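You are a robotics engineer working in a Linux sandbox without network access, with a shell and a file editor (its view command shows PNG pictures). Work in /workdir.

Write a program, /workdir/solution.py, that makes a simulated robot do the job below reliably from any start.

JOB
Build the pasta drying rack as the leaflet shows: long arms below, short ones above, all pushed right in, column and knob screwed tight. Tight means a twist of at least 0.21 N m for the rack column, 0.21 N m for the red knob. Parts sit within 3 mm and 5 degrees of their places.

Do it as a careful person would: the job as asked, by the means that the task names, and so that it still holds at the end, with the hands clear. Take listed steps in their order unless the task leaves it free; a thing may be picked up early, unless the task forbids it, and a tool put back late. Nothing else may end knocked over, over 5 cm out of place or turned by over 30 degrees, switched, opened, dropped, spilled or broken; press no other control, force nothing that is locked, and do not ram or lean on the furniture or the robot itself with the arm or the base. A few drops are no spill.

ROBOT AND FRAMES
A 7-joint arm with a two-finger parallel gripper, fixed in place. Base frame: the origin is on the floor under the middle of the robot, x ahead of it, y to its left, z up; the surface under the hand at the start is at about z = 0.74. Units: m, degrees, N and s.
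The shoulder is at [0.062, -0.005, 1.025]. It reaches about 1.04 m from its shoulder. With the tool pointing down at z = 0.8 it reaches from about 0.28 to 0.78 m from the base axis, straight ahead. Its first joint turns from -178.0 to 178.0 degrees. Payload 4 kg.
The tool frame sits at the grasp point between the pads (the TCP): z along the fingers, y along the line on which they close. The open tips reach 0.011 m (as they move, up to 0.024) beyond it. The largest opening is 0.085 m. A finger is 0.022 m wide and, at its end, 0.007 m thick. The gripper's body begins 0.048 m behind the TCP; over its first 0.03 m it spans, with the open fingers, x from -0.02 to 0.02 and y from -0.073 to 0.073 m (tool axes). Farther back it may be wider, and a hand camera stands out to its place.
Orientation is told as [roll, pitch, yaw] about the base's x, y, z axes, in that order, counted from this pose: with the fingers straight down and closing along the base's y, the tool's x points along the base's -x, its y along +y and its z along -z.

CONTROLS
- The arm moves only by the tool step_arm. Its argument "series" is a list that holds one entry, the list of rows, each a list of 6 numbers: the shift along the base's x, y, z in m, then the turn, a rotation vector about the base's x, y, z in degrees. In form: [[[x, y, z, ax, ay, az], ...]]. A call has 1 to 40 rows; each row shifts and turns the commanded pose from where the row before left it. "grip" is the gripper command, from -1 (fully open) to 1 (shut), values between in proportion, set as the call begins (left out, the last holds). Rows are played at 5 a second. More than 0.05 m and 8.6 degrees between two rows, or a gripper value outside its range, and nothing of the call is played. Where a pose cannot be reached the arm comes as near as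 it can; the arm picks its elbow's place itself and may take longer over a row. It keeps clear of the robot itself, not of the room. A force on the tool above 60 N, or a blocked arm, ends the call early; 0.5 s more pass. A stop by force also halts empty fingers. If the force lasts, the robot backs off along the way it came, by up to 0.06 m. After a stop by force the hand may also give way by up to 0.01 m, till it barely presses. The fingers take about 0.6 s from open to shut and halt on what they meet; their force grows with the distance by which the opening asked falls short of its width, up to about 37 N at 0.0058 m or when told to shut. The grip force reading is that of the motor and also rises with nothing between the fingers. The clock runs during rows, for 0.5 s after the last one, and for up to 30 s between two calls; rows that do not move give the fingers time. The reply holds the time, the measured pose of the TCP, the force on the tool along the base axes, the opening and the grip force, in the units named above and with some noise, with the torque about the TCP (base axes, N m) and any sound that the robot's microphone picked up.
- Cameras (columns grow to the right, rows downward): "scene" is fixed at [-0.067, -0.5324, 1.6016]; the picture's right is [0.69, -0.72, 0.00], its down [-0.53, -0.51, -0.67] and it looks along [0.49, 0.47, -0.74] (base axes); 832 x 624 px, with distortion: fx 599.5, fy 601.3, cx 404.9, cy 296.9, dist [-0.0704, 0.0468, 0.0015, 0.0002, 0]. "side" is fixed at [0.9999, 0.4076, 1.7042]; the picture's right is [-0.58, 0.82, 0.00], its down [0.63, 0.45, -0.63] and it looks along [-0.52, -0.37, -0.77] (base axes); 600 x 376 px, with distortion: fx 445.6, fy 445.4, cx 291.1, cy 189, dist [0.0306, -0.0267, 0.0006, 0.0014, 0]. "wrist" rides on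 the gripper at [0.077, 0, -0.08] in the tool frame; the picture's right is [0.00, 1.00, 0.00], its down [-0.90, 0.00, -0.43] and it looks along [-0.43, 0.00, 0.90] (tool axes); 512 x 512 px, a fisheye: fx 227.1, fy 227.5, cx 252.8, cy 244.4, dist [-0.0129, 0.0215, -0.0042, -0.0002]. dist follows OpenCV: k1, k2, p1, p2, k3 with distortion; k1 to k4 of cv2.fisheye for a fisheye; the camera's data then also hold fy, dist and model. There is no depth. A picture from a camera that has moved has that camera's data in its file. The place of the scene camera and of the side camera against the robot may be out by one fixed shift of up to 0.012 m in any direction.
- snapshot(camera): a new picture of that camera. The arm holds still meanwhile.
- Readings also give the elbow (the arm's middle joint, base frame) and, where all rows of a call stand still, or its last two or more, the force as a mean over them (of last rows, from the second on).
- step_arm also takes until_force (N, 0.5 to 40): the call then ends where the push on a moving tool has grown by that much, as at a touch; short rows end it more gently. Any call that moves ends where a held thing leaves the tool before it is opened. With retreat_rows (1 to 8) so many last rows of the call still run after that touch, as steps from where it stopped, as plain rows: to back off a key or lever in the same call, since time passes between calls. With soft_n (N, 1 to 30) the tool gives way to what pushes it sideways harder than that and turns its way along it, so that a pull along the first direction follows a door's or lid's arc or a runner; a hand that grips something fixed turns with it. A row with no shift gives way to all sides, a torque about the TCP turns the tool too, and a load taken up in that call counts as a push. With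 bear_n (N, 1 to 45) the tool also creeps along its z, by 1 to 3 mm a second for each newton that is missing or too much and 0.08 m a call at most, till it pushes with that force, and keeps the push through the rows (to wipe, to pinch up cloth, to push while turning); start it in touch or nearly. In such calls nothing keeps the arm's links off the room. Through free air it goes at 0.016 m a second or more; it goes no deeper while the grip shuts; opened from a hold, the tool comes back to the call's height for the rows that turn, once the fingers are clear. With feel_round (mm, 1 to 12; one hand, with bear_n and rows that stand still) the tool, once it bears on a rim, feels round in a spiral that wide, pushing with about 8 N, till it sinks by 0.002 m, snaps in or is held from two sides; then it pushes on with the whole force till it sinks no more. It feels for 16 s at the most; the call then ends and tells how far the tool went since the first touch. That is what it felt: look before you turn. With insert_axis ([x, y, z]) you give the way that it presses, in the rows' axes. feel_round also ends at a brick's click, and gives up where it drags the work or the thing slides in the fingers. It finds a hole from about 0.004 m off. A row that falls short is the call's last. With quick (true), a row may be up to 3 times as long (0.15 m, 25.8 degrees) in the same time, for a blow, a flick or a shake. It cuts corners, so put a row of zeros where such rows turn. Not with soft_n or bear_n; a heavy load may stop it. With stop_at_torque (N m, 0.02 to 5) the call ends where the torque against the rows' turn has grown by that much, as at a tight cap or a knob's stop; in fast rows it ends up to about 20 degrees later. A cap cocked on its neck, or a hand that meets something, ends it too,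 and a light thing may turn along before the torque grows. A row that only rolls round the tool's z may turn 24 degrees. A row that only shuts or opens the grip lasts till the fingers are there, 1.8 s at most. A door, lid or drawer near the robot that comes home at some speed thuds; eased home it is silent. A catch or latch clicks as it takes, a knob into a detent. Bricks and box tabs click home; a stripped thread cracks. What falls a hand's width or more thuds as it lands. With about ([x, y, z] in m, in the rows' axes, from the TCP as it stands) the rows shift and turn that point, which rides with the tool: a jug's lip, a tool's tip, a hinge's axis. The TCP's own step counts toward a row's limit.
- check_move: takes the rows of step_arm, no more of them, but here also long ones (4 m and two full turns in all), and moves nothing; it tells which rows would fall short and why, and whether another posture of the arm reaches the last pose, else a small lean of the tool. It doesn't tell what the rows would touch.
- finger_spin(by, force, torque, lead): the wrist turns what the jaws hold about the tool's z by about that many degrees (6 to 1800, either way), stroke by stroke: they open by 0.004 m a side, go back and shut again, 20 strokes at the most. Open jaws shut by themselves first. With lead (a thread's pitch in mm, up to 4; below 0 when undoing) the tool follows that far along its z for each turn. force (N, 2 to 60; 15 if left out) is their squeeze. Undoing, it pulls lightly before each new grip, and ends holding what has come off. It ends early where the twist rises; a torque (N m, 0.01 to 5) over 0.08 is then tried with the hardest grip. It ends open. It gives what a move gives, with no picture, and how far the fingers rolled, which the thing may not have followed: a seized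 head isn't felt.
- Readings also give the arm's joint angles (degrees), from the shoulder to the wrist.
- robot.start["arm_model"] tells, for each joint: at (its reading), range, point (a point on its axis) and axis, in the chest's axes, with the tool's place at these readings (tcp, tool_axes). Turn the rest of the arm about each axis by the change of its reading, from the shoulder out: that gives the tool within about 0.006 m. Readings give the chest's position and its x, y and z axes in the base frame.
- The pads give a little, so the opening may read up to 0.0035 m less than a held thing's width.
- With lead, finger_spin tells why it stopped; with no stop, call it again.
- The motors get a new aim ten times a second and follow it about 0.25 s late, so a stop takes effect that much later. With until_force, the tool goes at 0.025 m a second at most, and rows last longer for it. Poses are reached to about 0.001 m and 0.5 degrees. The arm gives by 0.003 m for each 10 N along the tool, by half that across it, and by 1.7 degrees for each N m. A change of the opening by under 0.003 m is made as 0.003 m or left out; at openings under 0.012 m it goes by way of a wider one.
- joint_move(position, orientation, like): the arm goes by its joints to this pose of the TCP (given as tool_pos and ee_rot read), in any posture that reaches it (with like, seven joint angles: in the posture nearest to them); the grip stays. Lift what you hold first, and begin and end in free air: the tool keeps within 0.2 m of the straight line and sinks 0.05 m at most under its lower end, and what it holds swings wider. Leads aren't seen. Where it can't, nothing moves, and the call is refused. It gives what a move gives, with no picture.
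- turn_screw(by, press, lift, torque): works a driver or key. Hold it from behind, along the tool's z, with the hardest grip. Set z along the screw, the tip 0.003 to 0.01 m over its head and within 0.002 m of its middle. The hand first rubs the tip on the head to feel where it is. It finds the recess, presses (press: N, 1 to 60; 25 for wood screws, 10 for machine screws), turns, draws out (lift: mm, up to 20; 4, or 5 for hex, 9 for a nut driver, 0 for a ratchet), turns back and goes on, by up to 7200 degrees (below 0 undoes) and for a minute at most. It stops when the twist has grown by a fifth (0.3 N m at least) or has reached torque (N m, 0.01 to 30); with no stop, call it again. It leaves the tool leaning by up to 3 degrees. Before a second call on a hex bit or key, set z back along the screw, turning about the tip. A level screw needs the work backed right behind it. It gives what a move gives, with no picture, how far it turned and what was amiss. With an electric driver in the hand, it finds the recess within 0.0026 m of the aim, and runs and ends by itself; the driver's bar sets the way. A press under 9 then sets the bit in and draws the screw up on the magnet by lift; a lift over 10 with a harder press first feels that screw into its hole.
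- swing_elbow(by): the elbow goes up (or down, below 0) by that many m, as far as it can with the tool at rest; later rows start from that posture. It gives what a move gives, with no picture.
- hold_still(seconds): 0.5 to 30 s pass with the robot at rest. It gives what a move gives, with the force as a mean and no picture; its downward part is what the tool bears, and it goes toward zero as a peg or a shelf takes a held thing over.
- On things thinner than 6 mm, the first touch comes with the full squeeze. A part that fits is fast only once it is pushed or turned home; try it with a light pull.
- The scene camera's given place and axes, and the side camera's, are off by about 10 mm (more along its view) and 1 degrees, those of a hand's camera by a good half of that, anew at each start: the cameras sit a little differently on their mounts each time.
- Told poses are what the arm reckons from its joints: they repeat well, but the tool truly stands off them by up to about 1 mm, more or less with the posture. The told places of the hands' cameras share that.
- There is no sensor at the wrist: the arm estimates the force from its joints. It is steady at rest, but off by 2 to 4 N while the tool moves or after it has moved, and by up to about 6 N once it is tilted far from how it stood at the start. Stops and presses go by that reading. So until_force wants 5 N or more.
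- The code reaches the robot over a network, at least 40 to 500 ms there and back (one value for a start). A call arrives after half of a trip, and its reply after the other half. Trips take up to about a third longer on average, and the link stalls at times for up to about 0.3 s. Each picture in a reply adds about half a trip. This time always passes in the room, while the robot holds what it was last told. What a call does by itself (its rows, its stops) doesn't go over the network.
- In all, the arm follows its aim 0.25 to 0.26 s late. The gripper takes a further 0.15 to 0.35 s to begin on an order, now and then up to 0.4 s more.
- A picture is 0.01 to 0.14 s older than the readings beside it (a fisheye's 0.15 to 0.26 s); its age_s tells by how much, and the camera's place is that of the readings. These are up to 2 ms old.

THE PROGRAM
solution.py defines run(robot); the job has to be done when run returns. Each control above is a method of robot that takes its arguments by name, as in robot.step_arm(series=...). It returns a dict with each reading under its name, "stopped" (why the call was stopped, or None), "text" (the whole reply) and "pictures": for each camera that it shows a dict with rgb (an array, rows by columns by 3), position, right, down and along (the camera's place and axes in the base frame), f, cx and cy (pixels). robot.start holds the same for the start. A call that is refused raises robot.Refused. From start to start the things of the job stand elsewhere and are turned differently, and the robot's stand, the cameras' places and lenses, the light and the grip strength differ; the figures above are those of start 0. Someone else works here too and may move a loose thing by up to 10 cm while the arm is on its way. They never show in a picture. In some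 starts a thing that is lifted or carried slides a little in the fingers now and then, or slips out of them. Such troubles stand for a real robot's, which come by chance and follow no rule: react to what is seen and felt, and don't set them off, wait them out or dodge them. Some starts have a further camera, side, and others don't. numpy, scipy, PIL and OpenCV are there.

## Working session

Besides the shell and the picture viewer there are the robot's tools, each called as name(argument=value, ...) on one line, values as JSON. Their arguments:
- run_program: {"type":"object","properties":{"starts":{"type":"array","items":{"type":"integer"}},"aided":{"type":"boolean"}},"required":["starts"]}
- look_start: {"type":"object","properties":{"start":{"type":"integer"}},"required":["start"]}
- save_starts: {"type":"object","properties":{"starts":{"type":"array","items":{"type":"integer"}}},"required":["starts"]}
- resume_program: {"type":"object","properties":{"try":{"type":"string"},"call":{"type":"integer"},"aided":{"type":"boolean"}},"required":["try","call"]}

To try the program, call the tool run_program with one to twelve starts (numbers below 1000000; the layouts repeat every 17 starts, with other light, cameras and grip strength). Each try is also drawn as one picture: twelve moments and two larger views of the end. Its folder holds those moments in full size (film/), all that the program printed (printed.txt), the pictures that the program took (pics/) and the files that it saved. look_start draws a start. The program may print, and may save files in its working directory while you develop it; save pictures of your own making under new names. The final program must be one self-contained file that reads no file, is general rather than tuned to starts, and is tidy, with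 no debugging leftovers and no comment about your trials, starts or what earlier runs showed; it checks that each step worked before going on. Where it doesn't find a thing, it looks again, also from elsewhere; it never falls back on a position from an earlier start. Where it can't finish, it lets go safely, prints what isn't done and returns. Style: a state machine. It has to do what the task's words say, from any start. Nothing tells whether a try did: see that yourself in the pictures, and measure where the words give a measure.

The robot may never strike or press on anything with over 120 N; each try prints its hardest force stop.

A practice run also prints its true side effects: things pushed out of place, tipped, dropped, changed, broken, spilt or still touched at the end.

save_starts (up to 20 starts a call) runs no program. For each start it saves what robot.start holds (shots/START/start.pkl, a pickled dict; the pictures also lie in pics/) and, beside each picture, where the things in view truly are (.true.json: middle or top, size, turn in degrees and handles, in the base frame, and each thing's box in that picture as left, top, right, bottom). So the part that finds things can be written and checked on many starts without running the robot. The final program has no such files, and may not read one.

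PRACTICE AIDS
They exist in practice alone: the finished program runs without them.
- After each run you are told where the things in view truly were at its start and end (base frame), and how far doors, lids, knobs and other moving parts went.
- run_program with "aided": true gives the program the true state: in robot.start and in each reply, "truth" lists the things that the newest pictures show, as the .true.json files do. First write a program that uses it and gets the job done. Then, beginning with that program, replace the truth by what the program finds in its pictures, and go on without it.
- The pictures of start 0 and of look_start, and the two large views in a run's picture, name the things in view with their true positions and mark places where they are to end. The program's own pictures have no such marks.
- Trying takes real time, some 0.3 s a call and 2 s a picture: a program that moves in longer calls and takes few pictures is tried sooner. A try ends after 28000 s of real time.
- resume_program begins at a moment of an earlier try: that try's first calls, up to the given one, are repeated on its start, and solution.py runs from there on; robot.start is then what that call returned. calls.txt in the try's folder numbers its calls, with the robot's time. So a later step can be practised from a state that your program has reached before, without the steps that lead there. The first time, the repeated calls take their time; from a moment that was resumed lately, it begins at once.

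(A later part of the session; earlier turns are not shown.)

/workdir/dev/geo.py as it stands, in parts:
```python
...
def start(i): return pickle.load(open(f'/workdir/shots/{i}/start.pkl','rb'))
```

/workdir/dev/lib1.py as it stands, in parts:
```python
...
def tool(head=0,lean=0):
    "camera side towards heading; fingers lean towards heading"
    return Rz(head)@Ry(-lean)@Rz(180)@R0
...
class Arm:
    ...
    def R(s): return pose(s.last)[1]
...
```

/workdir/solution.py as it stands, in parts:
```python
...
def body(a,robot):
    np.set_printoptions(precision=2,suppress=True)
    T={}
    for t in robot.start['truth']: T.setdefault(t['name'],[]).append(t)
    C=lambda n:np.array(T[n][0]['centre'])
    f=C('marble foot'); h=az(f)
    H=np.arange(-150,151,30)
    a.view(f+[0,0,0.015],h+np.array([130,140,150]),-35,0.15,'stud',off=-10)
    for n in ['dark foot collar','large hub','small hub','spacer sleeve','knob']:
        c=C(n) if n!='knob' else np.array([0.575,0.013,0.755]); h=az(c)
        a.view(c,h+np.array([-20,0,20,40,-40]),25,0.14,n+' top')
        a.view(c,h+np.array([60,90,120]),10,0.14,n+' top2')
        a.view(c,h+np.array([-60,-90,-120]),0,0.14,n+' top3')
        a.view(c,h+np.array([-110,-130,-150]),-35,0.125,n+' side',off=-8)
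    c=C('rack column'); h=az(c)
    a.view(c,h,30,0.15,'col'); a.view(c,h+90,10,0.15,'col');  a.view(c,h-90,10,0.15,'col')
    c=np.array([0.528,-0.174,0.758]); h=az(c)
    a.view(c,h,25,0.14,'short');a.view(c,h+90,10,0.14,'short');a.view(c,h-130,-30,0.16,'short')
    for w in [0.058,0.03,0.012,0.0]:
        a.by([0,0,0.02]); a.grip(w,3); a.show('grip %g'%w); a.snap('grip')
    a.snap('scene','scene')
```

View /tmp/a.png

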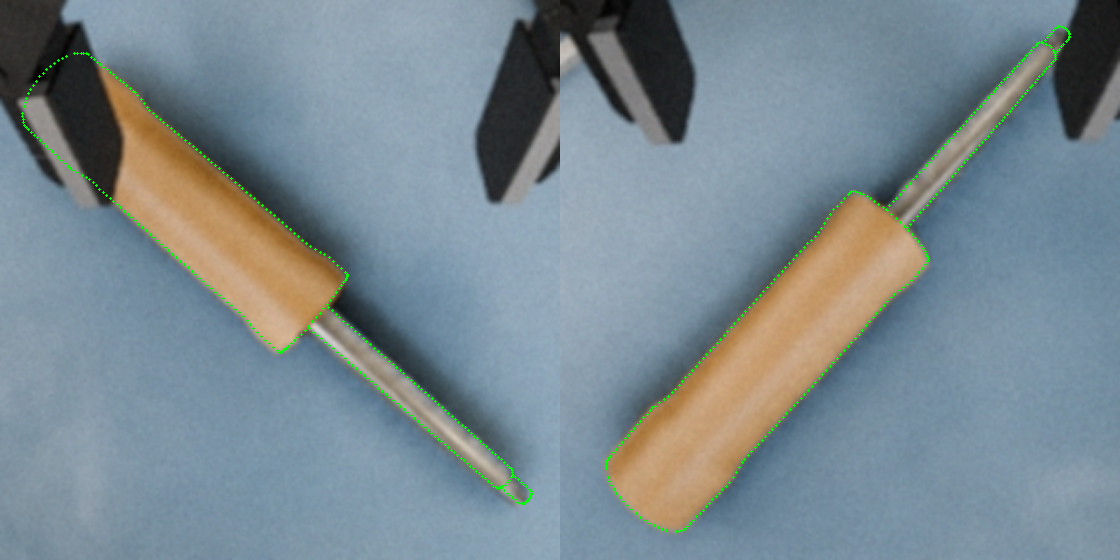

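```bash
mkdir -p /workdir/src; cd /workdir; cat > src/10_base.py <<'EOF'
import cv2
import numpy as np
from scipy.ndimage import map_coordinates
from scipy.spatial.transform import Rotation

UP = np.array([0.0, 0.0, 1.0])
TOOL_DOWN = np.diag([-1.0, 1.0, -1.0])
CAMERA_AT = np.array([0.077, 0.0, -0.08])
FULL_OPENING = 0.085


class Trouble(Exception):
    """A step did not work; the state machine decides how to go on."""


class Dropped(Trouble):
    """The held part has left the fingers."""


# ---------------------------------------------------------------- geometry

def norm(v):
    return float(np.linalg.norm(v))


def unit(v):
    return v / np.maximum(np.linalg.norm(v, axis=-1, keepdims=True), 1e-12)


def flat(v):
    return np.asarray(v, float) * [1.0, 1.0, 0.0]


def at_height(p, z):
    return np.array([p[0], p[1], z])


def wrap(angle, period=360.0):
    return (angle + period / 2) % period - period / 2


def toward(heading):
    return np.array([np.cos(np.radians(heading)), np.sin(np.radians(heading)), 0.0])


def heading_of(v):
    return float(np.degrees(np.arctan2(v[1], v[0])))


def turn(vector):
    """Rotation matrix of a rotation vector in degrees."""
    return Rotation.from_rotvec(vector, degrees=True).as_matrix()


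def turn_of(matrix):
    return Rotation.from_matrix(matrix).as_rotvec(degrees=True)


def turn_onto(a, b):
    """The shortest rotation that takes the unit vector a to b."""
    return turn(unit(np.cross(a, b)) * angle_between(a, b))


def angle_between(a, b):
    return float(np.degrees(np.arctan2(norm(np.cross(a, b)), np.dot(a, b))))


def frame_about(axis):
    x = unit(np.cross([0.0, 1.0, 0.0] if abs(axis[2]) > 0.7 else UP, axis))
    return np.column_stack([x, np.cross(axis, x), axis])


def tool_frame(heading, lean=0.0, roll=0.0):
    """Tool axes with the camera's side toward heading, the fingers leaning that way and rolled about it."""
    return turn(UP * heading) @ turn([roll, 0, 0]) @ turn([0, -lean, 0]) @ np.diag([1.0, -1.0, -1.0])


def tool_heading(rot):
    return heading_of(rot[:, 1]) + 90.0


def tip_reach(opening):
    """How far the finger tips stand beyond the TCP at this opening."""
    return 0.0243 - 0.05715 * (1 - np.sqrt(1 - (opening / 0.1143 - 0.092) ** 2))


def low_corner(rot, opening):
    """From the TCP to the lowest edge of the pads."""
    return rot @ [-0.011 * np.sign(rot[2, 0]), 0.0, tip_reach(opening)]


# ---------------------------------------------------------------- the arm

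class Kinematics:
    """The arm's own model, for choosing poses that it reaches with room to spare."""

    def __init__(self, start):
        model, chest = start["arm_model"], np.array(start["chest position"])
        self.zero = np.array(model["at"])
        self.limits = np.array(model["range"])
        self.points = np.array(model["point"]) + chest
        self.axes = unit(np.array(model["axis"]))
        self.tcp = np.array(model["tcp"]) + chest
        self.tool = np.array(model["tool_axes"]).T
        self.base = flat(self.points[0])

    def bearing(self, p):
        return heading_of(p - self.base)

    def forward(self, q):
        rot, shift, points, axes = np.eye(3), np.zeros(3), [], []
        for joint, point, axis in zip(turn(self.axes * (q - self.zero)[:, None]), self.points, self.axes):
            points.append(rot @ point + shift)
            axes.append(rot @ axis)
            shift = shift + rot @ (point - joint @ point)
            rot = rot @ joint
        return rot @ self.tcp + shift, rot @ self.tool, np.array(points), np.array(axes)

    def posture(self, p, rot):
        """Joint angles with the elbow up, and the degrees of room that they leave (below 0: out of reach)."""
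        shoulder, elbow, wrist = self.points[[1, 3, 5]]
        upper, fore = norm(elbow - shoulder), norm(wrist - elbow)
        reach = p - rot[:, 2] * norm(self.tcp - wrist) - at_height(self.base, shoulder[2])
        bend = np.arccos(np.clip((reach @ reach - upper ** 2 - fore ** 2) / (2 * upper * fore), -1, 1))
        lift = np.arctan2(norm(flat(reach)), reach[2]) - np.arctan2(fore * np.sin(bend), upper + fore * np.cos(bend))
        arm = [heading_of(reach), np.degrees(lift), 0.0, np.degrees(bend)]
        straight = self.forward(np.array(arm + [0.0, 0.0, 0.0]))[1]
        left = straight.T @ rot
        pitch = np.degrees(np.arccos(np.clip(left[2, 2], -1, 1)))
        spin = np.degrees(np.arctan2(left[1, 2], left[0, 2]))
        roll = np.degrees(np.arctan2(left[2, 1], -left[2, 0]))
        choices = [wrap(np.array(arm + hand)) for hand in ([-spin - 180, -pitch, -roll - 180], [-spin, pitch, -roll])]
        q = min(choices, key=lambda c: abs(c[4]) + 0.3 * abs(c[6]))
        room = min(np.min(q - self.limits[:, 0]), np.min(self.limits[:, 1] - q))
        return q, room if 0.05 < bend else -90.0
EOF
cat > /tmp/t.py <<'EOF'
import sys; sys.path.insert(0,'/workdir/dev')
exec(open('/workdir/src/10_base.py').read())
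from geo import start
np.set_printoptions(precision=3,suppress=True)
k=Kinematics(start(5))
for hd,ln in [(0,0),(60,30),(120,40),(-60,40),(-120,0),(0,45)]:
    p=np.array([0.5,0.1,0.85]); R=tool_frame(12+hd,ln); q,room=k.posture(p,R); t,Rt,_,_=k.forward(q)
    print(hd,ln,q.round(),room,(t-p)*1000,turn_of(Rt@R.T),tool_heading(R))
import lib1
print(lib1.tool(30,20)-tool_frame(30,20))
EOF
python3 /tmp/t.py
```

```text
0 0 [ 13.  33.   0. 102.   0. -46.  -1.] 43.22315776181699 [301.39   69.915 316.545] [ 20.234 -89.03   -0.   ] 11.999999999999986
60 30 [ -7.  32.   0. 115. -51. -39. 121.] 30.188136183521294 [ 166.082 -324.54   132.987] [-56.332 -42.206 -33.225] 72.0
120 40 [ -5.  52.   0.  77. -26. -83. 148.] 27.43723217107157 [ 322.785 -299.048  428.663] [ -58.653 -144.877  -57.41 ] 132.0
-60 40 [  39.   36.    0.  116.   63.  -46. -140.] 28.923433836053846 [-111.055  422.531   94.796] [82.83  12.962 38.424] -48.00000000000003
-120 0 [  13.   33.    0.  102.    0.  -46. -121.] 43.22315776181699 [301.383  69.948 316.554] [ 20.234 -89.031  -0.   ] 252.0
0 45 [ 14.  32.   0. 146.  -2.  43.   0.] -1.1906829263341479 [-411.561  -85.565  -15.978] [-17.704  83.758   0.098] 11.999999999999986
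[[ 0. -0.  0.]
 [-0. -0.  0.]
 [ 0. -0.  0.]]
```

```bash
cd /workdir; sed -i 's/(\[-spin - 180, -pitch, -roll - 180\], \[-spin, pitch, -roll\])/([-spin - 180, pitch, -roll - 180], [-spin, -pitch, -roll])/' src/10_base.py; python3 /tmp/t.py | head -6
cat > src/20_hand.py <<'EOF'


class Hand:
    """Moves the tool and keeps track of the pose that it was last told."""

    def __init__(self, robot):
        self.robot = robot
        self.arm = Kinematics(robot.start)
        self.mount = np.zeros(6)
        self.holding = None
        self.note(robot.start, keep_aim=False)

    def note(self, reply, keep_aim):
        self.reply = reply
        self.p = np.array(reply["tool_pos"])
        self.rot = Rotation.from_euler("xyz", reply["ee_rot"], degrees=True).as_matrix() @ TOOL_DOWN
        self.force = np.array(reply["wrist_force"])
        self.opening = reply["opening"]
        self.joints = np.array(reply["joint angles"])
        if not keep_aim:
            self.aim_p, self.aim_rot = self.p, self.rot

    def play(self, rows, **options):
        """Plays the rows; True if they all ran."""
        for first in range(0, len(rows), 40):
            part = [[float(x) for x in row] for row in rows[first:first + 40]]
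            reply = self.robot.step_arm(series=[part], **options)
            about = self.aim_rot.T @ np.array(options.get("about", (0.0, 0.0, 0.0)))
            for row in np.array(part):
                rot = turn(row[3:]) @ self.aim_rot
                self.aim_p = self.aim_p + row[:3] + (self.aim_rot - rot) @ about
                self.aim_rot = rot
            yielding = "bear_n" in options or "soft_n" in options
            self.note(reply, keep_aim=not (reply["stopped"] or yielding or "out of reach" in reply["text"]))
            if reply["stopped"]:
                return False
        return True

    def rows_to(self, p, rot, step=0.045, start=None):
        p0, rot0 = start or (self.aim_p, self.aim_rot)
        shift, spin = p - p0, turn_of(rot @ rot0.T)
        count = max(1, int(np.ceil(max(norm(shift) / step, norm(spin) / 8.0))))
        return [np.r_[shift, spin] / count] * count

    def move(self, p, rot=None, step=0.045, **options):
        """A straight move; True if nothing stopped it."""
        return self.play(self.rows_to(p, self.aim_rot if rot is None else rot, step), **options)

    def go(self, p, rot=None, step=0.045, **options):
        """A straight move through free air that has to arrive."""
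        rot = self.aim_rot if rot is None else rot
        for _ in range(3):
            if not self.move(p, rot, step, **options):
                raise Trouble("a move was stopped: %s" % self.reply["stopped"])
            miss, twist = self.p - self.aim_p, turn_of(self.rot @ self.aim_rot.T)
            share = 0.3 if norm(miss) < 0.0012 and norm(twist) < 0.8 else 1.0
            self.aim_p, self.aim_rot = self.aim_p + share * miss, turn(share * twist) @ self.aim_rot
            if norm(self.p - p) < 0.0012 and norm(turn_of(self.rot @ rot.T)) < 0.8:
                return
        if norm(self.p - p) > 0.003 or norm(turn_of(self.rot @ rot.T)) > 2.0:
            raise Trouble("the arm does not reach the pose")

    def reaches(self, rows):
        reply = self.robot.check_move(series=[[[float(x) for x in row] for row in rows]])
        return "would fall short" not in reply

    def repose(self, p, rot):
        """Goes by the joints to a pose, in the elbow-up posture."""
        like = self.arm.posture(p, rot)[0]
        angles = Rotation.from_matrix(rot @ TOOL_DOWN).as_euler("xyz", degrees=True)
        reply = self.robot.joint_move(position=p.tolist(), orientation=angles.tolist(), like=like.tolist())
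        self.note(reply, keep_aim=False)

    def open_to(self, width):
        self.play([np.zeros(6)], grip=float(np.clip(1 - 2 * width / FULL_OPENING, -1, 1)))

    def look(self):
        return View(self.robot.snapshot(camera="wrist")["pictures"]["wrist"], self)
EOF
cat > src/30_view.py <<'EOF'


# ---------------------------------------------------------------- pictures

class View:
    """One picture of the wrist camera, with the pose of the tool that took it."""

    def __init__(self, picture, hand):
        self.rgb = cv2.GaussianBlur(picture["rgb"].astype(np.float32), (0, 0), 0.6)
        self.haze = 0.15 * float(self.rgb[100:300, 100:400].mean())
        self.focal = np.array([picture["f"], picture["fy"]])
        self.middle = np.array([picture["cx"], picture["cy"]])
        self.dist = np.array(picture["dist"], float)
        left, _, right = np.linalg.svd(np.column_stack([picture["right"], picture["down"], picture["along"]]))
        self.told_p, self.told_rot = np.array(picture["position"], float), left @ right
        self.tool_p, self.tool_rot, self.opening = hand.p, hand.rot, hand.opening
        self.remount(hand.mount)

    def remount(self, mount):
        """Corrects the told pose by a shift (m) and a turn (rad) in the camera's own axes."""
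        self.p = self.told_p + self.told_rot @ mount[:3]
        self.rot = self.told_rot @ turn(np.degrees(mount[3:]))

    def project(self, points):
        c = (points - self.p) @ self.rot
        radius = np.maximum(np.hypot(c[..., 0], c[..., 1]), 1e-9)
        angle = np.arctan2(radius, c[..., 2])
        bent = angle * np.polyval(np.r_[self.dist[3::-1], 1.0], angle ** 2)
        return c[..., :2] * (bent / radius)[..., None] * self.focal + self.middle

    def colours(self, pixels):
        where = [pixels[..., 1], pixels[..., 0]]
        return np.stack([map_coordinates(self.rgb[..., k], where, order=1, mode="nearest") for k in range(3)], -1)

    def tone(self, colours, warm, light):
        """A blend of warmth (red over blue) and lightness that hardly depends on the exposure."""
        logs = np.log(colours + self.haze)
        return warm * (logs[..., 0] - logs[..., 2]) + light * logs.mean(-1)

    def sees(self, points, margin=0.002):
        """Which points lie in the picture, away from the outline of the gripper."""
        eye = (self.p - self.tool_p) @ self.tool_rot
        rays = (points - self.tool_p) @ self.tool_rot - eye + 1e-9
        tip, half = tip_reach(self.opening), self.opening / 2
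        boxes = [(0.022, -0.075, 0.075, -0.15, -0.046),
                 (0.011, half, half + 0.010, tip - 0.04, tip),
                 (0.014, half, half + 0.020, tip - 0.05, tip - 0.018),
                 (0.020, min(half, 0.01), half + 0.035, -0.06, tip - 0.04)]
        free = np.linalg.norm(self.project(points) - self.middle, axis=-1) < 240
        for x, y0, y1, z0, z1 in boxes:
            for side in (1, -1):
                a = (np.array([-x - margin, side * (y0 - margin), z0]) - eye) / rays
                b = (np.array([x + margin, side * (y1 + margin), z1 + margin]) - eye) / rays
                enter, leave = np.minimum(a, b).max(-1), np.maximum(a, b).min(-1)
                free &= ~((enter < leave) & (leave > 0) & (enter < 1.5))
        return free

    def edges(self, points, tangents, normals, reach, warm, light):
        """Looks across an outline for the edge where the tone falls outward.

        Gives the edge's pixels, the outline's normals in the picture and the edge's strength.
        """
        pixels = self.project(points)
        along = unit(self.project(points + 1e-4 * tangents) - pixels)
        across = along[:, ::-1] * [1, -1]
        across *= np.sign(((self.project(points + 1e-4 * normals) - pixels) * across).sum(1))[:, None]
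        steps = np.arange(-reach - 3, reach + 3.01, 0.5)
        line = pixels[:, None] + steps[None, :, None] * across[:, None]
        profile = np.mean([self.colours(line + k * along[:, None]) for k in (-1, 0, 1)], 0)
        tone = self.tone(profile, warm, light)
        fall = (tone[:, 4:-8] - tone[:, 8:-4]) * np.exp(-0.5 * (steps[6:-6] / (1.2 * reach)) ** 2)
        each, best = np.arange(len(points)), fall.argmax(1) + 6
        contrast = profile[each, best - 4] - profile[each, best + 4]
        near = (profile[each[:, None], best[:, None] + np.arange(-6, 7)] * contrast[:, None]).sum(2)
        slope = near[:, :-2] - near[:, 2:]
        peak = slope[:, 1:-1].argmax(1) + 1
        a, b, c = slope[each, peak - 1], slope[each, peak], slope[each, peak + 1]
        offset = steps[best] + 0.5 * (peak - 5 + np.clip(0.5 * (a - c) / np.minimum(a - 2 * b + c, -1e-6), -1, 1))
        return pixels + offset[:, None] * across, across, fall.max(1)


# ---------------------------------------------------------------- the parts

class Shape:
    """A turned part: its profile (height, radius in mm), its bore and how it differs from what is behind it."""

    def __init__(self, name, profile, light=0.0, bore=None):
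        self.name, self.light = name, light
        self.z, self.r = np.array(profile, float).T / 1000
        self.length, self.radius = self.z[-1], self.r.max()
        self.bore = bore and bore / 1000

    def outline(self, eye):
        """Points, tangents and outward normals of the silhouette that an eye sees, in the part's axes."""
        z, r = np.r_[0.0, self.z, self.length], np.r_[0.0, self.r, 0.0]
        faces = unit(np.column_stack([np.diff(z), -np.diff(r)]))
        distance, bearing = np.hypot(eye[0], eye[1]) + 1e-9, np.arctan2(eye[1], eye[0])
        pieces = []
        for j in range(1, len(z) - 1):
            if faces[j - 1, 0] * faces[j, 1] > faces[j - 1, 1] * faces[j, 0]:
                spokes = ring(int(np.clip(4200 * r[j], 32, 160)))
                facing = [faces[k, 0] * (spokes @ eye - r[j]) + faces[k, 1] * (eye[2] - z[j]) > 0 for k in (j - 1, j)]
                spokes = spokes[facing[0] != facing[1]]
                out = faces[j - 1] + faces[j]
                pieces.append((spokes * r[j] + UP * z[j], np.cross(UP, spokes), spokes * out[0] + UP * out[1]))
            count = int(np.hypot(z[j + 1] - z[j], r[j + 1] - r[j]) / 0.0015)
            cosine = (r[j] - faces[j, 1] * (eye[2] - z[j]) / max(faces[j, 0], 1e-9)) / distance
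            if count and abs(cosine) < 1:
                for side in (1, -1):
                    spoke = toward(np.degrees(bearing + side * np.arccos(cosine)))
                    a, b = spoke * r[j] + UP * z[j], spoke * r[j + 1] + UP * z[j + 1]
                    pieces.append((a + (np.arange(count)[:, None] + 0.5) / count * (b - a),
                                   np.tile(unit(b - a), (count, 1)),
                                   np.tile(spoke * faces[j, 0] + UP * faces[j, 1], (count, 1))))
        points, tangents, normals = (np.vstack(x) for x in zip(*pieces))
        shown = ~self.holds(points[:, None] + unit(eye - points)[:, None] * np.geomspace(0.002, 0.2, 24)[:, None],
                            -0.0003).any(1)
        return points[shown], tangents[shown], normals[shown]

    def holds(self, points, margin):
        radius = np.interp(points[..., 2], self.z, self.r, left=-1, right=-1)
        return np.hypot(points[..., 0], points[..., 1]) < radius + margin


def ring(count):
    angles = np.linspace(0, 2 * np.pi, count, endpoint=False)
    return np.column_stack([np.cos(angles), np.sin(angles), 0 * angles])


def bevelled(radius, length, bevel):
    return [(0, radius - bevel), (bevel, radius), (length - bevel, radius), (length, radius - bevel)]


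FOOT = Shape("marble foot", [(0, 89), (1, 90), (24.5, 90), (26, 88.5)], light=0.3)
COLLAR = Shape("collar", [(0, 27), (10.5, 27), (16, 19.2), (18, 13)], light=-0.5, bore=4.2)
COLUMN = Shape("column", [(0, 14), (1, 15), (22, 15), (29, 13.6), (92, 13.6), (98, 14.8), (105, 14.8)])
LARGE_HUB = Shape("large hub", bevelled(29, 24, 1), light=-0.5, bore=5.05)
SLEEVE = Shape("spacer sleeve", bevelled(13.45, 36, 0.5), bore=5.05)
SMALL_HUB = Shape("small hub", bevelled(24, 24, 1), light=-0.5, bore=5.05)
KNOB = Shape("red knob", [(0, 10), (4.5, 10), (4.6, 12.5), (9, 16), (21, 16), (27, 13.2)])
LONG_ARM = Shape("long arm", bevelled(6.05, 165, 1.2))
SHORT_ARM = Shape("short arm", bevelled(6.05, 115, 1.2))


class Part:
    """A shape at a place: the middle of its base, and its axis."""

    def __init__(self, shape, base, axis=UP):
        self.shape, self.base, self.axis = shape, np.array(base, float), unit(np.array(axis, float))
        self.support = 0.0

    def at(self, length):
        return self.base + self.axis * length

    @property
    def centre(self):
        return self.at(self.shape.length / 2)

    @property
    def top(self):
        return self.at(self.shape.length)

    def moved(self, shift, rot=np.eye(3)):
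        return Part(self.shape, rot @ self.base + shift, rot @ self.axis)

    def hides(self, view, points):
        axes = frame_about(self.axis)
        ray = points[:, None] + (view.p - points)[:, None] * np.linspace(0.0, 0.95, 100)[:, None]
        return self.shape.holds((ray - self.base) @ axes, 0.002).any(1)

    def sightings(self, view, reach, before=()):
        """Outline points, how their pixels answer to a shift, their misses (px) and whether an edge was there."""
        axes, shape = frame_about(self.axis), self.shape
        eye = (view.p - self.base) @ axes
        outlines = [shape.outline(eye) + (1.0, shape.light)]
        if shape.bore and reach < 6 and eye[2] - shape.length > 0.5 * np.hypot(eye[0], eye[1]):
            spokes = ring(32)
            outlines.append((spokes * shape.bore + UP * shape.length, np.cross(UP, spokes), spokes, 0.0, -1.0))
        found = []
        for points, tangents, normals, warm, light in outlines:
            points = points @ axes.T + self.base
            shown = view.sees(points)
            for other in before:
                shown &= ~other.hides(view, points)
            points = points[shown]
            edge, across, strength = view.edges(points, tangents[shown] @ axes.T, normals[shown] @ axes.T,
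                                                reach, warm, light)
            pixels = view.project(points)
            slopes = [((view.project(points + 1e-5 * e) - pixels) * across).sum(1) / 1e-5 for e in np.eye(3)]
            found.append((points, np.column_stack(slopes), ((edge - pixels) * across).sum(1), strength > 0.04))
        return [np.concatenate(x) for x in zip(*found)]


def robust_solve(jacobian, misses, prior, pull, scale):
    """Least squares that pays little heed to stray edges; the rows of prior hold the step near pull."""
    step = np.zeros(jacobian.shape[1])
    for width in (4.0, 2.0, 1.4, 1.0, 1.0, 1.0):
        weight = 1.0 / (1 + ((misses - jacobian @ step) / (width * scale)) ** 2) ** 2 / (3 * scale) ** 2
        step = np.linalg.solve(jacobian.T @ (jacobian * weight[:, None]) + prior.T @ prior,
                               jacobian.T @ (misses * weight) + prior.T @ prior @ pull)
    return step


def fit(views, guess, slack=(0.02, 0.02, 1e-5), sway=(0.001, 0.001, 0.001), axes=np.eye(3), reach=10, before=()):
    """Lays a part's outline onto the edges of the pictures.

    slack (m) and sway (degrees) tell how far it may shift along and turn about the given axes.
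    Its support is then the share of the outline that lies on an edge.
    """
    prior = np.kron(np.eye(2), axes.T) / np.r_[slack, np.radians(sway)][:, None]
    part, gone = guess, np.zeros(6)
    for span in [r for r in (24, 16, 10, 10, 6, 4, 3, 2, 2) if r <= reach]:
        points, slopes, misses, seen = (np.concatenate(x) for x in zip(*(part.sightings(v, span, before)
                                                                         for v in views)))
        if seen.sum() < 12:
            return part.moved(0.0)
        jacobian = np.hstack([slopes, np.cross(points - part.centre, slopes)])
        step = robust_solve(jacobian[seen], misses[seen], prior, -gone, max(0.5, span / 4))
        rot = turn(np.degrees(step[3:]))
        part, gone = part.moved(part.centre - rot @ part.centre + step[:3], rot), gone + step
        part.support = float(np.mean(seen & (np.abs(misses - jacobian @ step) < 1.0)))
    return part


def fit_mount(views, part):
    """Finds how the camera truly sits on the hand from several views of one standing part."""
    mount = np.zeros(6)
    prior = np.diag(1 / np.r_[[0.01] * 3, [0.015] * 3, [0.05] * 3])
    for span in (20, 20, 12, 8, 5, 3, 2, 2):
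        rows, misses, support = [], [], []
        for view in views:
            view.remount(mount)
            points, slopes, miss, seen = part.sightings(view, span)
            rows.append(np.hstack([-slopes @ view.rot, -np.cross(points - view.p, slopes) @ view.rot, slopes])[seen])
            misses.append(miss[seen])
            support.append(np.mean(seen & (np.abs(miss) < 1.2)) if len(miss) else 0.0)
        step = robust_solve(np.vstack(rows), np.concatenate(misses), prior, np.r_[-mount, 0, 0, 0], max(0.7, span / 3))
        mount, part = mount + step[:6], part.moved(step[6:])
    part.support = min(support)
    return mount, part
EOF
cat > dev/tools.py <<'EOF'


# ---- development only
import pickle as _pk, os as _os, json as _js
np.set_printoptions(precision=4, suppress=True, linewidth=160)
class Logged:
    def __init__(s, robot):
        s._r = robot; s.start = robot.start; s.Refused = robot.Refused; s.log = []; s.n = 0; s.last = robot.start; s.truth = robot.start.get('truth'); s.f = open('trace.txt', 'w')
    def __getattr__(s, name):
        f = getattr(s._r, name)
        def call(**kw):
            s.n += 1
            try: r = f(**kw)
            except s.Refused as e:
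                print(s.n, name, 'REFUSED', e, file=s.f, flush=True); raise
            if r.get('truth'): s.truth = r['truth']
            if 'tool_pos' in r: s.last = r
            a = {k: (v if k != 'series' else (len(v[0]), np.round(np.sum(v[0], 0) * [1e3, 1e3, 1e3, 1, 1, 1], 1).tolist())) for k, v in kw.items() if k not in ('like', 'position', 'orientation')}
            skip = ('t:', 'tool_pos', 'ee_rot', 'wrist_force', 'torque:', 'opening', 'finger_force', 'joint angles', 'elbow', 'chest', 'joints allow', 'taken')
            extra = ' | '.join(l for l in r['text'].split('\n') if not l.startswith(skip))
            if 'tool_pos' in r: print(s.n, name, a, '-> t', r['t'], r['tool_pos'], r['ee_rot'], 'F', r['wrist_force'], 'T', r['torque'], 'op', r['opening'], r['finger_force'], 'q', [round(x) for x in r['joint angles']], extra, file=s.f, flush=True)
            else: print(s.n, name, a, extra, ('pic %d' % len(s.log)) if name == 'snapshot' else '', file=s.f, flush=True)
            if name == 'snapshot':
                pic = dict(r['pictures'][kw['camera']]); pic.update(call=s.n, cam=kw['camera'], truth=r.get('truth'), **{k: s.last[k] for k in ('tool_pos', 'ee_rot', 'opening')}); s.log.append(pic)
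            return r
        return call
    def say(s, *a):
        print('#', *a, file=s.f, flush=True); print('[%d]' % s.n, *a)
    def save(s): _pk.dump(s.log, open('log.pkl', 'wb'))
    def true(s, name): return [t for t in s.truth if name in t['name']]
def mm(v): return (np.array(v) * 1000).round(1).tolist()
EOF
cat > dev/exp1.py <<'EOF'
def eye_pose(target, rot, dist, ray=None):
    d = rot @ turn([0,-25.5,0]) @ UP if ray is None else unit(ray)
    return target - d*dist - rot@CAMERA_AT
def travel(h, p, rot, z=0.9):
    top=max(z,p[2])
    if h.p[2]<top-0.01: h.go(at_height(h.aim_p,top))
    q=at_height(p,top)
    b0=h.arm.bearing(h.aim_p); s0=tool_heading(h.aim_rot)
    rows=h.rows_to(q,rot)
    want=h.arm.posture(p,rot)[0]
    if abs(want[6]-h.joints[6])<150 and h.reaches(rows+h.rows_to(p,rot,start=(q,rot))) if len(rows)<30 else False: h.go(q,rot)
    else: h.repose(q,rot)
    if norm(q-p)>0.001: h.go(p,rot)
def best_heading(h, poses, lean, heads=None):
    out=[]
    for hd in (heads if heads is not None else range(-180,180,15)):
        rot=tool_frame(hd,lean); sc=[]
        for p in poses:
            q,room=h.arm.posture(p,rot); sc.append(min(room,abs(q[5])*1.0,30)-0.02*abs(q[6]-h.joints[6]))
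        out.append((min(sc),hd))
    return max(out)[1]
def calibrate(h, L, part):
    views=[]; b=h.arm.bearing(part.base); c=part.top
    for hd,lean,dist in [(120,0,0.33),(120,0,0.13),(60,40,0.14),(-30,10,0.13),(-100,15,0.13),(-100,15,0.3)]:
        rot=tool_frame(b+hd,lean); p=eye_pose(c,rot,dist,ray=rot@turn([0,-max(lean,15),0])@UP)
        travel(h,p,rot,0.81 if views else 0.9); h.play([np.zeros(6)]); views.append(h.look())
    m,part=fit_mount(views,part); h.mount=m
    L.say('mount',mm(m[:3]),np.degrees(m[3:]).round(2),'part',mm(part.base),part.support)
    for v in views:
        v.remount(m); q=fit([v],part,slack=(.01,.01,.01),reach=4); L.say(' view',mm(q.base-part.base),q.support)
    return part
def tpart(L,name,shape,table=0.74):
    return Part(shape,at_height(L.true(name)[0]['centre'],table))
def to_tool(h,part): return part.moved(-h.rot.T@h.p,h.rot.T)
def to_base(h,part): return part.moved(h.p,h.rot)
def pick_disc(h,L,part,lean=40,heads=None):
    w=2*part.shape.radius
    hd=best_heading(h,[part.top,part.top+UP*.1],lean,heads); rot=tool_frame(hd,lean)
    h.open_to(min(0.085,w+0.024))
    grasp=lambda part: part.base+UP*0.0025-low_corner(rot,w)
    travel(h,grasp(part)+UP*(part.shape.length+0.015),rot)
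    v=h.look(); part=fit([v],part,reach=16); L.say(part.shape.name,mm(part.base),part.support)
    h.go(grasp(part),step=0.02); h.open_to(0); L.say('gripped',h.opening)
    h.go(h.aim_p+UP*0.03,step=0.02); v=h.look()
    held=fit([v],part.moved(UP*0.03),slack=(.003,.003,.003),sway=(2,2,2)); L.say('held',mm(held.base-part.base-UP*.03),held.axis,held.support)
    return to_tool(h,held)
def run(robot):
    L=Logged(robot); h=Hand(L)
    try: body(h,L)
    finally: L.save()
EOF
cat > /tmp/body.py <<'EOF'
def body(h,L):
    collar=calibrate(h,L,tpart(L,'collar',COLLAR)); table=collar.base[2]
    foot=tpart(L,'marble',FOOT,table)
    hd=best_heading(h,[foot.base+UP*.08,foot.base+UP*.27],40); L.say('rack heading',hd)
    held=pick_disc(h,L,collar)
    rot=tool_frame(hd,40)
    def pose_for(base): return base-rot@held.base
    travel(h,pose_for(foot.base+UP*0.067),rot)
    for k in range(2):
        v=h.look(); c=fit([v],to_base(h,held),slack=(.003,.003,.003),sway=(2,2,2)); held=to_tool(h,c)
        foot=fit([v],foot,before=[c],reach=16); L.say('foot',mm(foot.base),foot.support,'collar',mm(c.base-foot.base),c.axis,c.support)
        h.go(pose_for(foot.base+UP*0.061))
    h.move(pose_for(foot.base+UP*0.020),step=0.004,until_force=8); L.say('down',mm(to_base(h,held).base-foot.base),h.force)
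    h.look()
EOF
cat > dev/mk.sh <<'EOF'
cd /workdir; cat src/10_base.py src/20_hand.py src/30_view.py dev/tools.py dev/exp1.py /tmp/body.py > solution.py; python3 -m py_compile solution.py; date
EOF
sh dev/mk.sh
```

```text
0 0 [ 13.  33.   0. 102.   0.  46.  -1.] 43.22315776181699 [-0.407  1.322  0.09 ] [-0.001 -0.     0.   ] 11.999999999999986
60 30 [ -7.  32.   0. 115. -51.  39. 121.] 30.188136183521294 [0.325 1.207 0.242] [-0.001 -0.002 -0.   ] 72.0
120 40 [ -5.  52.   0.  77. -26.  83. 148.] 27.43723217107157 [0.152 1.335 0.232] [-0.001 -0.001  0.001] 132.0
-60 40 [  39.   36.    0.  116.   63.   46. -140.] 28.923433836053846 [-1.055  0.711 -0.037] [-0.003  0.    -0.001] -48.00000000000003
-120 0 [  13.   33.    0.  102.    0.   46. -121.] 43.22315776181699 [-0.406  1.358  0.09 ] [-0.001 -0.     0.   ] 252.0
0 45 [ 14.  32.   0. 146.  -2. -43.   0.] -1.1906829263341479 [-0.34   1.339  0.041] [ 0.001  0.    -0.   ] 11.999999999999986
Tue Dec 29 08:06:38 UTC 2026
```

run_program(starts=[7], aided=true)

```text
start 7: the program ran to its end; ended at 66 s after 52 calls; force stops 0; side effects: pt collar is still touched; picture: runs/007_start7/film.png
truly, at the start (base frame, m): marble foot middle [0.487, 0.221, 0.768], turned -57.0 degrees; dark foot collar middle [0.55, -0.341, 0.749], turned 8.0 degrees; large hub middle [0.382, -0.068, 0.752], turned -141.0 degrees; long rack arm middle [0.45, 0.621, 0.758], turned -89.0 degrees; long rack arm middle [0.45, 0.583, 0.758], turned -89.0 degrees; long rack arm middle [0.451, 0.545, 0.758], turned -89.0 degrees; long rack arm middle [0.452, 0.507, 0.758], turned -89.0 degrees; long rack arm middle [0.452, 0.469, 0.758], turned -89.0 degrees; long rack arm middle [0.453, 0.431, 0.758], turned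 -89.0 degrees; spacer sleeve middle [0.659, -0.354, 0.758], turned -27.0 degrees; small hub middle [0.442, 0.046, 0.752], turned -43.0 degrees; short rack arm middle [0.498, -0.126, 0.758], turned -84.0 degrees; short rack arm middle [0.502, -0.164, 0.758], turned -84.0 degrees; short rack arm middle [0.506, -0.202, 0.758], turned -84.0 degrees; short rack arm middle [0.51, -0.24, 0.758], turned -84.0 degrees; rack column middle [0.623, -0.16, 0.754], turned -79.0 degrees
truly, at the end (base frame, m): marble foot middle [0.487, 0.221, 0.768], turned -57.0 degrees; dark foot collar middle [0.488, 0.221, 0.776], turned 67.0 degrees; large hub middle [0.382, -0.068, 0.752], turned -141.0 degrees; long rack arm middle [0.45, 0.621, 0.758], turned -89.0 degrees; long rack arm middle [0.45, 0.583, 0.758], turned -89.0 degrees; long rack arm middle [0.451, 0.545, 0.758], turned -89.0 degrees; long rack arm middle [0.452, 0.507, 0.758], turned -89.0 degrees; long rack arm middle [0.452, 0.469, 0.758], turned -89.0 degrees; long rack arm middle [0.453, 0.431, 0.758], turned -89.0 degrees; spacer sleeve middle [0.659, -0.354, 0.758], turned -27.0 degrees; small hub middle [0.442, 0.046, 0.752], turned -43.0 degrees; short rack arm middle [0.498, -0.126, 0.758], turned -84.0 degrees; short rack arm middle [0.502, -0.164, 0.758], turned -84.0 degrees; short rack arm middle [0.506, -0.202, 0.758], turned -84.0 degrees; short rack arm middle [0.51, -0.24, 0.758], turned -84.0 degrees; rack column middle [0.623, -0.16, 0.754], turned -79.0 degrees
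[32] mount [-1.8, 3.9, 2.4] [0.56 0.05 0.66] part [547.8, -342.1, 739.1] 0.993103448275862
[32]  view [-0.2, -0.5, -3.0] 1.0
[32]  view [-0.0, 0.0, 0.1] 1.0
[32]  view [-0.0, -0.0, 0.5] 1.0
[32]  view [-0.1, -0.0, -0.0] 1.0
[32]  view [0.1, -0.1, -0.3] 0.9793103448275862
[32]  view [-0.0, 0.2, -2.1] 1.0
[32] rack heading -45
[38] collar [548.0, -341.8, 739.1] 1.0
[40] gripped 0.0534
[42] held [-0.2, -0.9, 0.4] [ 0.0001 -0.0036  1.    ] 0.7816091954022989
[47] foot [486.9, 219.0, 739.1] 1.0 collar [-0.6, 2.8, 67.5] [-0.0029 -0.0069  1.    ] 0.7294117647058823
[49] foot [486.4, 219.7, 739.1] 1.0 collar [0.6, 0.2, 61.2] [-0.0064 -0.0102  0.9999] 0.7790697674418605
[51] down [0.6, 0.5, 27.7] [0.1 0.5 0.6]
```

```bash
cd /workdir; d=$(ls -d runs/* | tail -1); echo $d; cut -c1-260 $d/trace.txt | grep -v check_move
```

```text
runs/007_start7
2 step_arm {'series': (16, [235.1, -667.0, -27.5, -0.0, -0.2, -94.8])} -> t 4.2 [0.5506, -0.3334, 0.9972] [-0.3, 0.3, -95.1] F [1.0, 0.8, -0.8] T [-0.12, 0.26, 0.05] op 0.085 0.1 q [-20, 44, 35, 54, -24, 88, 132] 
3 step_arm {'series': (1, [0.0, 0.0, 0.0, 0.0, 0.0, 0.0])} -> t 5.2 [0.5502, -0.3326, 0.9971] [-0.1, 0.1, -95.0] F [1.0, 1.1, -0.2] T [-0.06, 0.21, 0.02] op 0.085 0.0 q [-20, 44, 35, 55, -23, 87, 133] mean force: [1.08, 1.1, -0.2]
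4 snapshot {'camera': 'wrist'}  pic 0
6 step_arm {'series': (5, [-4.3, -51.3, -186.9, -0.1, -0.1, 0.1])} -> t 7.7 [0.5469, -0.3844, 0.8105] [0.1, 0.1, -94.9] F [-0.1, 0.5, 0.0] T [0.04, 0.1, 0.07] op 0.085 0.1 q [-25, 57, 31, 64, -28, 66, 140] 
7 step_arm {'series': (1, [-0.2, 0.1, -6.6, -0.0, 0.0, 0.0])} -> t 8.7 [0.5464, -0.3845, 0.8034] [0.1, 0.0, -95.0] F [1.0, 0.3, -0.1] T [0.04, 0.14, -0.12] op 0.085 0.0 q [-25, 57, 31, 65, -28, 65, 141] 
8 step_arm {'series': (1, [0.0, 0.0, 0.0, 0.0, 0.0, 0.0])} -> t 9.6 [0.5462, -0.3842, 0.8035] [0.1, 0.0, -94.9] F [1.2, 0.0, 0.0] T [0.1, 0.16, -0.14] op 0.085 0.1 q [-25, 57, 31, 65, -28, 65, 141] mean force: [1.33, -0.01, 0.12]
9 snapshot {'camera': 'wrist'}  pic 1
11 step_arm {'series': (9, [-3.2, 40.1, 6.5, 34.3, -23.9, -57.4])} -> t 13.0 [0.5424, -0.3438, 0.8099] [0.5, 39.9, -154.4] F [1.4, -0.7, -0.2] T [-0.02, 0.24, -0.06] op 0.085 0.1 q [-45, 51, 17, 91, -69, 57, 130] 
12 step_arm {'series': (1, [0.2, -0.1, -22.7, 0.1, 0.0, -0.0])} -> t 14.0 [0.543, -0.3438, 0.7873] [0.0, 39.8, -154.8] F [0.1, 0.4, 0.4] T [-0.32, 0.19, -0.22] op 0.085 0.0 q [-45, 54, 17, 91, -71, 57, 132] 
13 step_arm {'series': (1, [0.0, 0.0, 0.0, 0.0, 0.0, 0.0])} -> t 15.0 [0.5427, -0.3437, 0.7875] [0.0, 39.7, -154.8] F [0.2, 0.3, 0.4] T [-0.31, 0.22, -0.21] op 0.085 0.0 q [-45, 54, 17, 91, -71, 57, 132] mean force: [0.2, 0.39, 0.38]
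14 snapshot {'camera': 'wrist'}  pic 2
15 step_arm {'series': (1, [0.0, 0.0, 22.8, 0.0, 0.0, 0.0])} -> t 16.5 [0.5417, -0.343, 0.8094] [0.0, 39.6, -154.9] F [2.1, -0.2, -0.1] T [0.19, 0.22, 0.01] op 0.085 0.1 q [-44, 51, 18, 91, -69, 58, 130] 
16 step_arm {'series': (1, [1.4, -1.1, 0.6, 0.1, -0.3, 0.1])} -> t 17.5 [0.5441, -0.3452, 0.8103] [-0.2, 40.2, -154.9] F [0.5, 1.0, 0.2] T [-0.08, 0.04, -0.34] op 0.085 0.0 q [-45, 52, 17, 90, -69, 58, 129] 
17 step_arm {'series': (1, [-1.0, 1.1, -0.3, -0.2, 0.2, -0.1])} -> t 18.4 [0.5428, -0.3437, 0.8103] [-0.2, 40.2, -154.9] F [0.9, -0.4, 0.7] T [0.2, 0.11, -0.09] op 0.085 0.0 q [-45, 52, 17, 90, -70, 58, 130] 
18 joint_move {} -> t 28.1 [0.5284, -0.2953, 0.8102] [0.0, 10.1, 115.3] F [-0.6, -0.1, -1.6] T [-0.19, 0.05, -0.11] op 0.085 0.0 q [-28, 42, 1, 92, 8, 38, -42] 
19 step_arm {'series': (1, [0.1, 0.1, -14.9, 0.1, 0.0, -0.1])} -> t 29.1 [0.5282, -0.295, 0.7952] [0.0, 10.0, 115.3] F [-0.2, 0.0, 0.8] T [0.12, 0.09, -0.09] op 0.085 0.0 q [-28, 44, 2, 92, 8, 36, -42] 
20 step_arm {'series': (1, [0.0, 0.0, 0.0, 0.0, 0.0, 0.0])} -> t 30.0 [0.5283, -0.2951, 0.7952] [0.0, 10.0, 115.3] F [-0.4, -0.1, 0.7] T [0.13, 0.03, -0.12] op 0.085 0.1 q [-28, 44, 2, 92, 8, 36, -42] mean force: [-0.36, -0.1, 0.8]
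21 snapshot {'camera': 'wrist'}  pic 3
22 step_arm {'series': (1, [0.0, 0.0, 14.7, 0.0, 0.0, 0.0])} -> t 31.4 [0.5281, -0.2953, 0.8101] [0.0, 10.0, 115.3] F [1.0, 1.0, -1.2] T [-0.24, 0.28, -0.15] op 0.085 0.0 q [-28, 42, 2, 92, 8, 38, -41] 
24 step_arm {'series': (9, [59.5, -7.8, -0.0, -5.2, 0.9, -70.0])} -> t 34.2 [0.5884, -0.3031, 0.8098] [0.2, 15.0, 45.0] F [-0.6, 0.5, -0.4] T [0.02, -0.04, -0.1] op 0.085 0.1 q [-13, 59, 24, 60, -7, 69, -106] 
25 step_arm {'series': (1, [-0.2, 0.0, -19.1, -0.0, -0.0, 0.1])} -> t 35.2 [0.5882, -0.3028, 0.7913] [0.0, 14.9, 45.1] F [0.4, -0.2, 0.7] T [-0.04, 0.17, -0.13] op 0.085 0.0 q [-13, 60, 24, 61, -7, 66, -106] 
26 step_arm {'series': (1, [0.0, 0.0, 0.0, 0.0, 0.0, 0.0])} -> t 36.2 [0.5877, -0.3028, 0.791] [0.0, 14.9, 45.1] F [0.0, 0.1, 0.8] T [-0.08, 0.08, -0.12] op 0.085 0.0 q [-13, 60, 24, 61, -7, 66, -106] mean force: [0.11, 0.17, 0.91]
27 snapshot {'camera': 'wrist'}  pic 4
28 step_arm {'series': (4, [0.0, 0.0, 169.8, 0.0, 0.0, 0.0])} -> t 38.2 [0.5873, -0.3036, 0.9607] [0.0, 14.8, 45.1] F [1.3, 0.1, -0.1] T [0.05, 0.28, 0.01] op 0.085 0.2 q [-14, 51, 26, 48, -5, 88, -103] 
30 step_arm {'series': (1, [0.1, 0.2, 0.0, -0.1, 0.1, 0.0])} -> t 39.4 [0.5881, -0.303, 0.9604] [0.1, 14.9, 45.1] F [0.0, -0.7, 0.8] T [0.06, 0.01, 0.03] op 0.085 0.1 q [-14, 51, 26, 47, -5, 89, -103] 
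31 step_arm {'series': (1, [0.0, 0.0, 0.0, 0.0, 0.0, 0.0])} -> t 40.5 [0.5881, -0.3031, 0.9604] [0.1, 14.9, 45.1] F [-0.1, -0.8, 1.0] T [0.06, 0.0, 0.03] op 0.085 0.1 q [-14, 51, 26, 47, -5, 89, -103] mean force: [-0.01, -0.78, 0.91]
32 snapshot {'camera': 'wrist'}  pic 5
# mount [-1.8, 3.9, 2.4] [0.56 0.05 0.66] part [547.8, -342.1, 739.1] 0.993103448275862
#  view [-0.2, -0.5, -3.0] 1.0
#  view [-0.0, 0.0, 0.1] 1.0
#  view [-0.0, -0.0, 0.5] 1.0
#  view [-0.1, -0.0, -0.0] 1.0
#  view [0.1, -0.1, -0.3] 0.9793103448275862
#  view [-0.0, 0.2, -2.1] 1.0
# rack heading -45
33 step_arm {'series': (1, [0.0, 0.0, 0.0, 0.0, 0.0, 0.0]), 'grip': -0.8352941176470587} -> t 42.5 [0.5881, -0.303, 0.9604] [0.1, 14.9, 45.1] F [0.0, -0.8, 1.0] T [0.07, 0.01, 0.03] op 0.078 0.0 q [-14, 51, 26, 47, -5, 89, -103] mean force: [-0.03, -0.79, 0.9]
35 step_arm {'series': (5, [-39.0, -34.8, -60.7, -21.9, 12.6, 29.4])} -> t 44.6 [0.5482, -0.3384, 0.9009] [0.0, 40.0, 75.0] F [1.9, -0.3, -0.2] T [0.06, 0.34, -0.27] op 0.0784 0.1 q [3, 49, 34, 80, 19, 54, -96] 
36 step_arm {'series': (1, [0.8, 0.6, -0.9, 0.0, -0.0, -0.0])} -> t 45.6 [0.5493, -0.3372, 0.8996] [0.0, 40.0, 74.9] F [0.7, -1.8, 1.2] T [0.2, 0.11, -0.08] op 0.078 0.0 q [3, 49, 34, 80, 19, 54, -96] 
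37 step_arm {'series': (3, [-0.1, -0.2, -102.8, -0.0, 0.0, 0.0])} -> t 47.0 [0.5498, -0.3379, 0.7962] [0.0, 40.2, 74.9] F [0.4, -0.2, 0.3] T [-0.15, 0.04, -0.04] op 0.0784 0.1 q [2, 59, 32, 82, 19, 44, -103] 
38 snapshot {'camera': 'wrist'}  pic 6
# collar [548.0, -341.8, 739.1] 1.0
39 step_arm {'series': (2, [-0.1, 0.3, -32.8, 0.0, 0.0, 0.0])} -> t 48.5 [0.5495, -0.3372, 0.7637] [0.0, 40.1, 74.9] F [1.0, -1.6, -0.1] T [-0.15, 0.17, -0.22] op 0.0784 0.1 q [2, 62, 32, 82, 18, 42, -105] 
40 step_arm {'series': (1, [0.0, 0.0, 0.0, 0.0, 0.0, 0.0]), 'grip': 1.0} -> t 50.5 [0.5496, -0.3372, 0.7638] [0.0, 40.0, 74.9] F [1.2, -1.6, 0.1] T [-0.16, 0.21, -0.25] op 0.0534 42.6 q [2, 62, 32, 82, 18, 42, -104] mean force: [1.13, -1.7, 0.14]
# gripped 0.0534
41 step_arm {'series': (2, [0.0, 0.0, 30.0, 0.0, 0.0, 0.0])} -> t 51.6 [0.5495, -0.3377, 0.7938] [0.0, 40.0, 74.9] F [1.7, -1.7, -2.0] T [-0.28, 0.17, -0.24] op 0.0534 42.5 q [2, 59, 33, 83, 18, 44, -103] 
42 snapshot {'camera': 'wrist'}  pic 7
# held [-0.2, -0.9, 0.4] [ 0.0001 -0.0036  1.    ] 0.7816091954022989
43 step_arm {'series': (3, [0.0, 0.0, 106.1, 0.0, 0.0, 0.0])} -> t 53.4 [0.5498, -0.3377, 0.9001] [0.0, 39.9, 74.9] F [0.7, -0.4, -2.2] T [-0.09, 0.1, -0.13] op 0.0534 43.2 q [3, 49, 34, 80, 18, 54, -96] 
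45 step_arm {'series': (13, [-66.0, 562.6, -0.0, 0.0, 0.0, 60.1])} -> t 57.9 [0.4835, 0.2242, 0.8997] [-0.2, 40.0, 134.7] F [2.7, -0.6, -1.0] T [-0.03, 0.2, -0.28] op 0.0534 42.3 q [68, 37, 24, 102, 34, 51, -116] 
46 step_arm {'series': (2, [-0.0, 0.2, -69.6, -0.0, 0.0, 0.1])} -> t 59.8 [0.4839, 0.2256, 0.83] [-0.2, 40.0, 135.1] F [0.6, -0.7, -0.8] T [-0.04, -0.1, -0.2] op 0.0534 42.7 q [68, 45, 24, 104, 36, 43, -123] 
47 snapshot {'camera': 'wrist'}  pic 8
# foot [486.9, 219.0, 739.1] 1.0 collar [-0.6, 2.8, 67.5] [-0.0029 -0.0069  1.    ] 0.7294117647058823
48 step_arm {'series': (1, [0.9, -2.3, -6.7, 0.0, 0.0, 0.0])} -> t 61.2 [0.4844, 0.2233, 0.8244] [-0.2, 40.0, 135.1] F [1.0, 0.0, 0.0] T [-0.08, 0.25, -0.18] op 0.0534 42.5 q [68, 46, 24, 104, 36, 42, -124] 
49 snapshot {'camera': 'wrist'}  pic 9
# foot [486.4, 219.7, 739.1] 1.0 collar [0.6, 0.2, 61.2] [-0.0064 -0.0102  0.9999] 0.7790697674418605
50 step_arm {'series': (1, [-0.6, 0.1, 0.5, 0.0, 0.0, 0.0])} -> t 62.7 [0.4844, 0.2235, 0.8245] [-0.2, 40.0, 135.1] F [0.8, 0.1, 0.1] T [-0.08, 0.24, -0.17] op 0.0534 42.5 q [68, 46, 24, 104, 36, 42, -124] 
51 step_arm {'series': (11, [-0.2, -0.1, -41.1, 0.0, 0.0, 0.0]), 'until_force': 8} -> t 65.8 [0.4844, 0.2236, 0.7909] [-0.2, 40.0, 135.1] F [0.1, 0.5, 0.6] T [-0.12, -0.14, -0.17] op 0.053 43.2 q [68, 50, 24, 105, 36, 38, -126] stopped in row 11: the force on 
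# down [0.6, 0.5, 27.7] [0.1 0.5 0.6]
52 snapshot {'camera': 'wrist'}  pic 10
```

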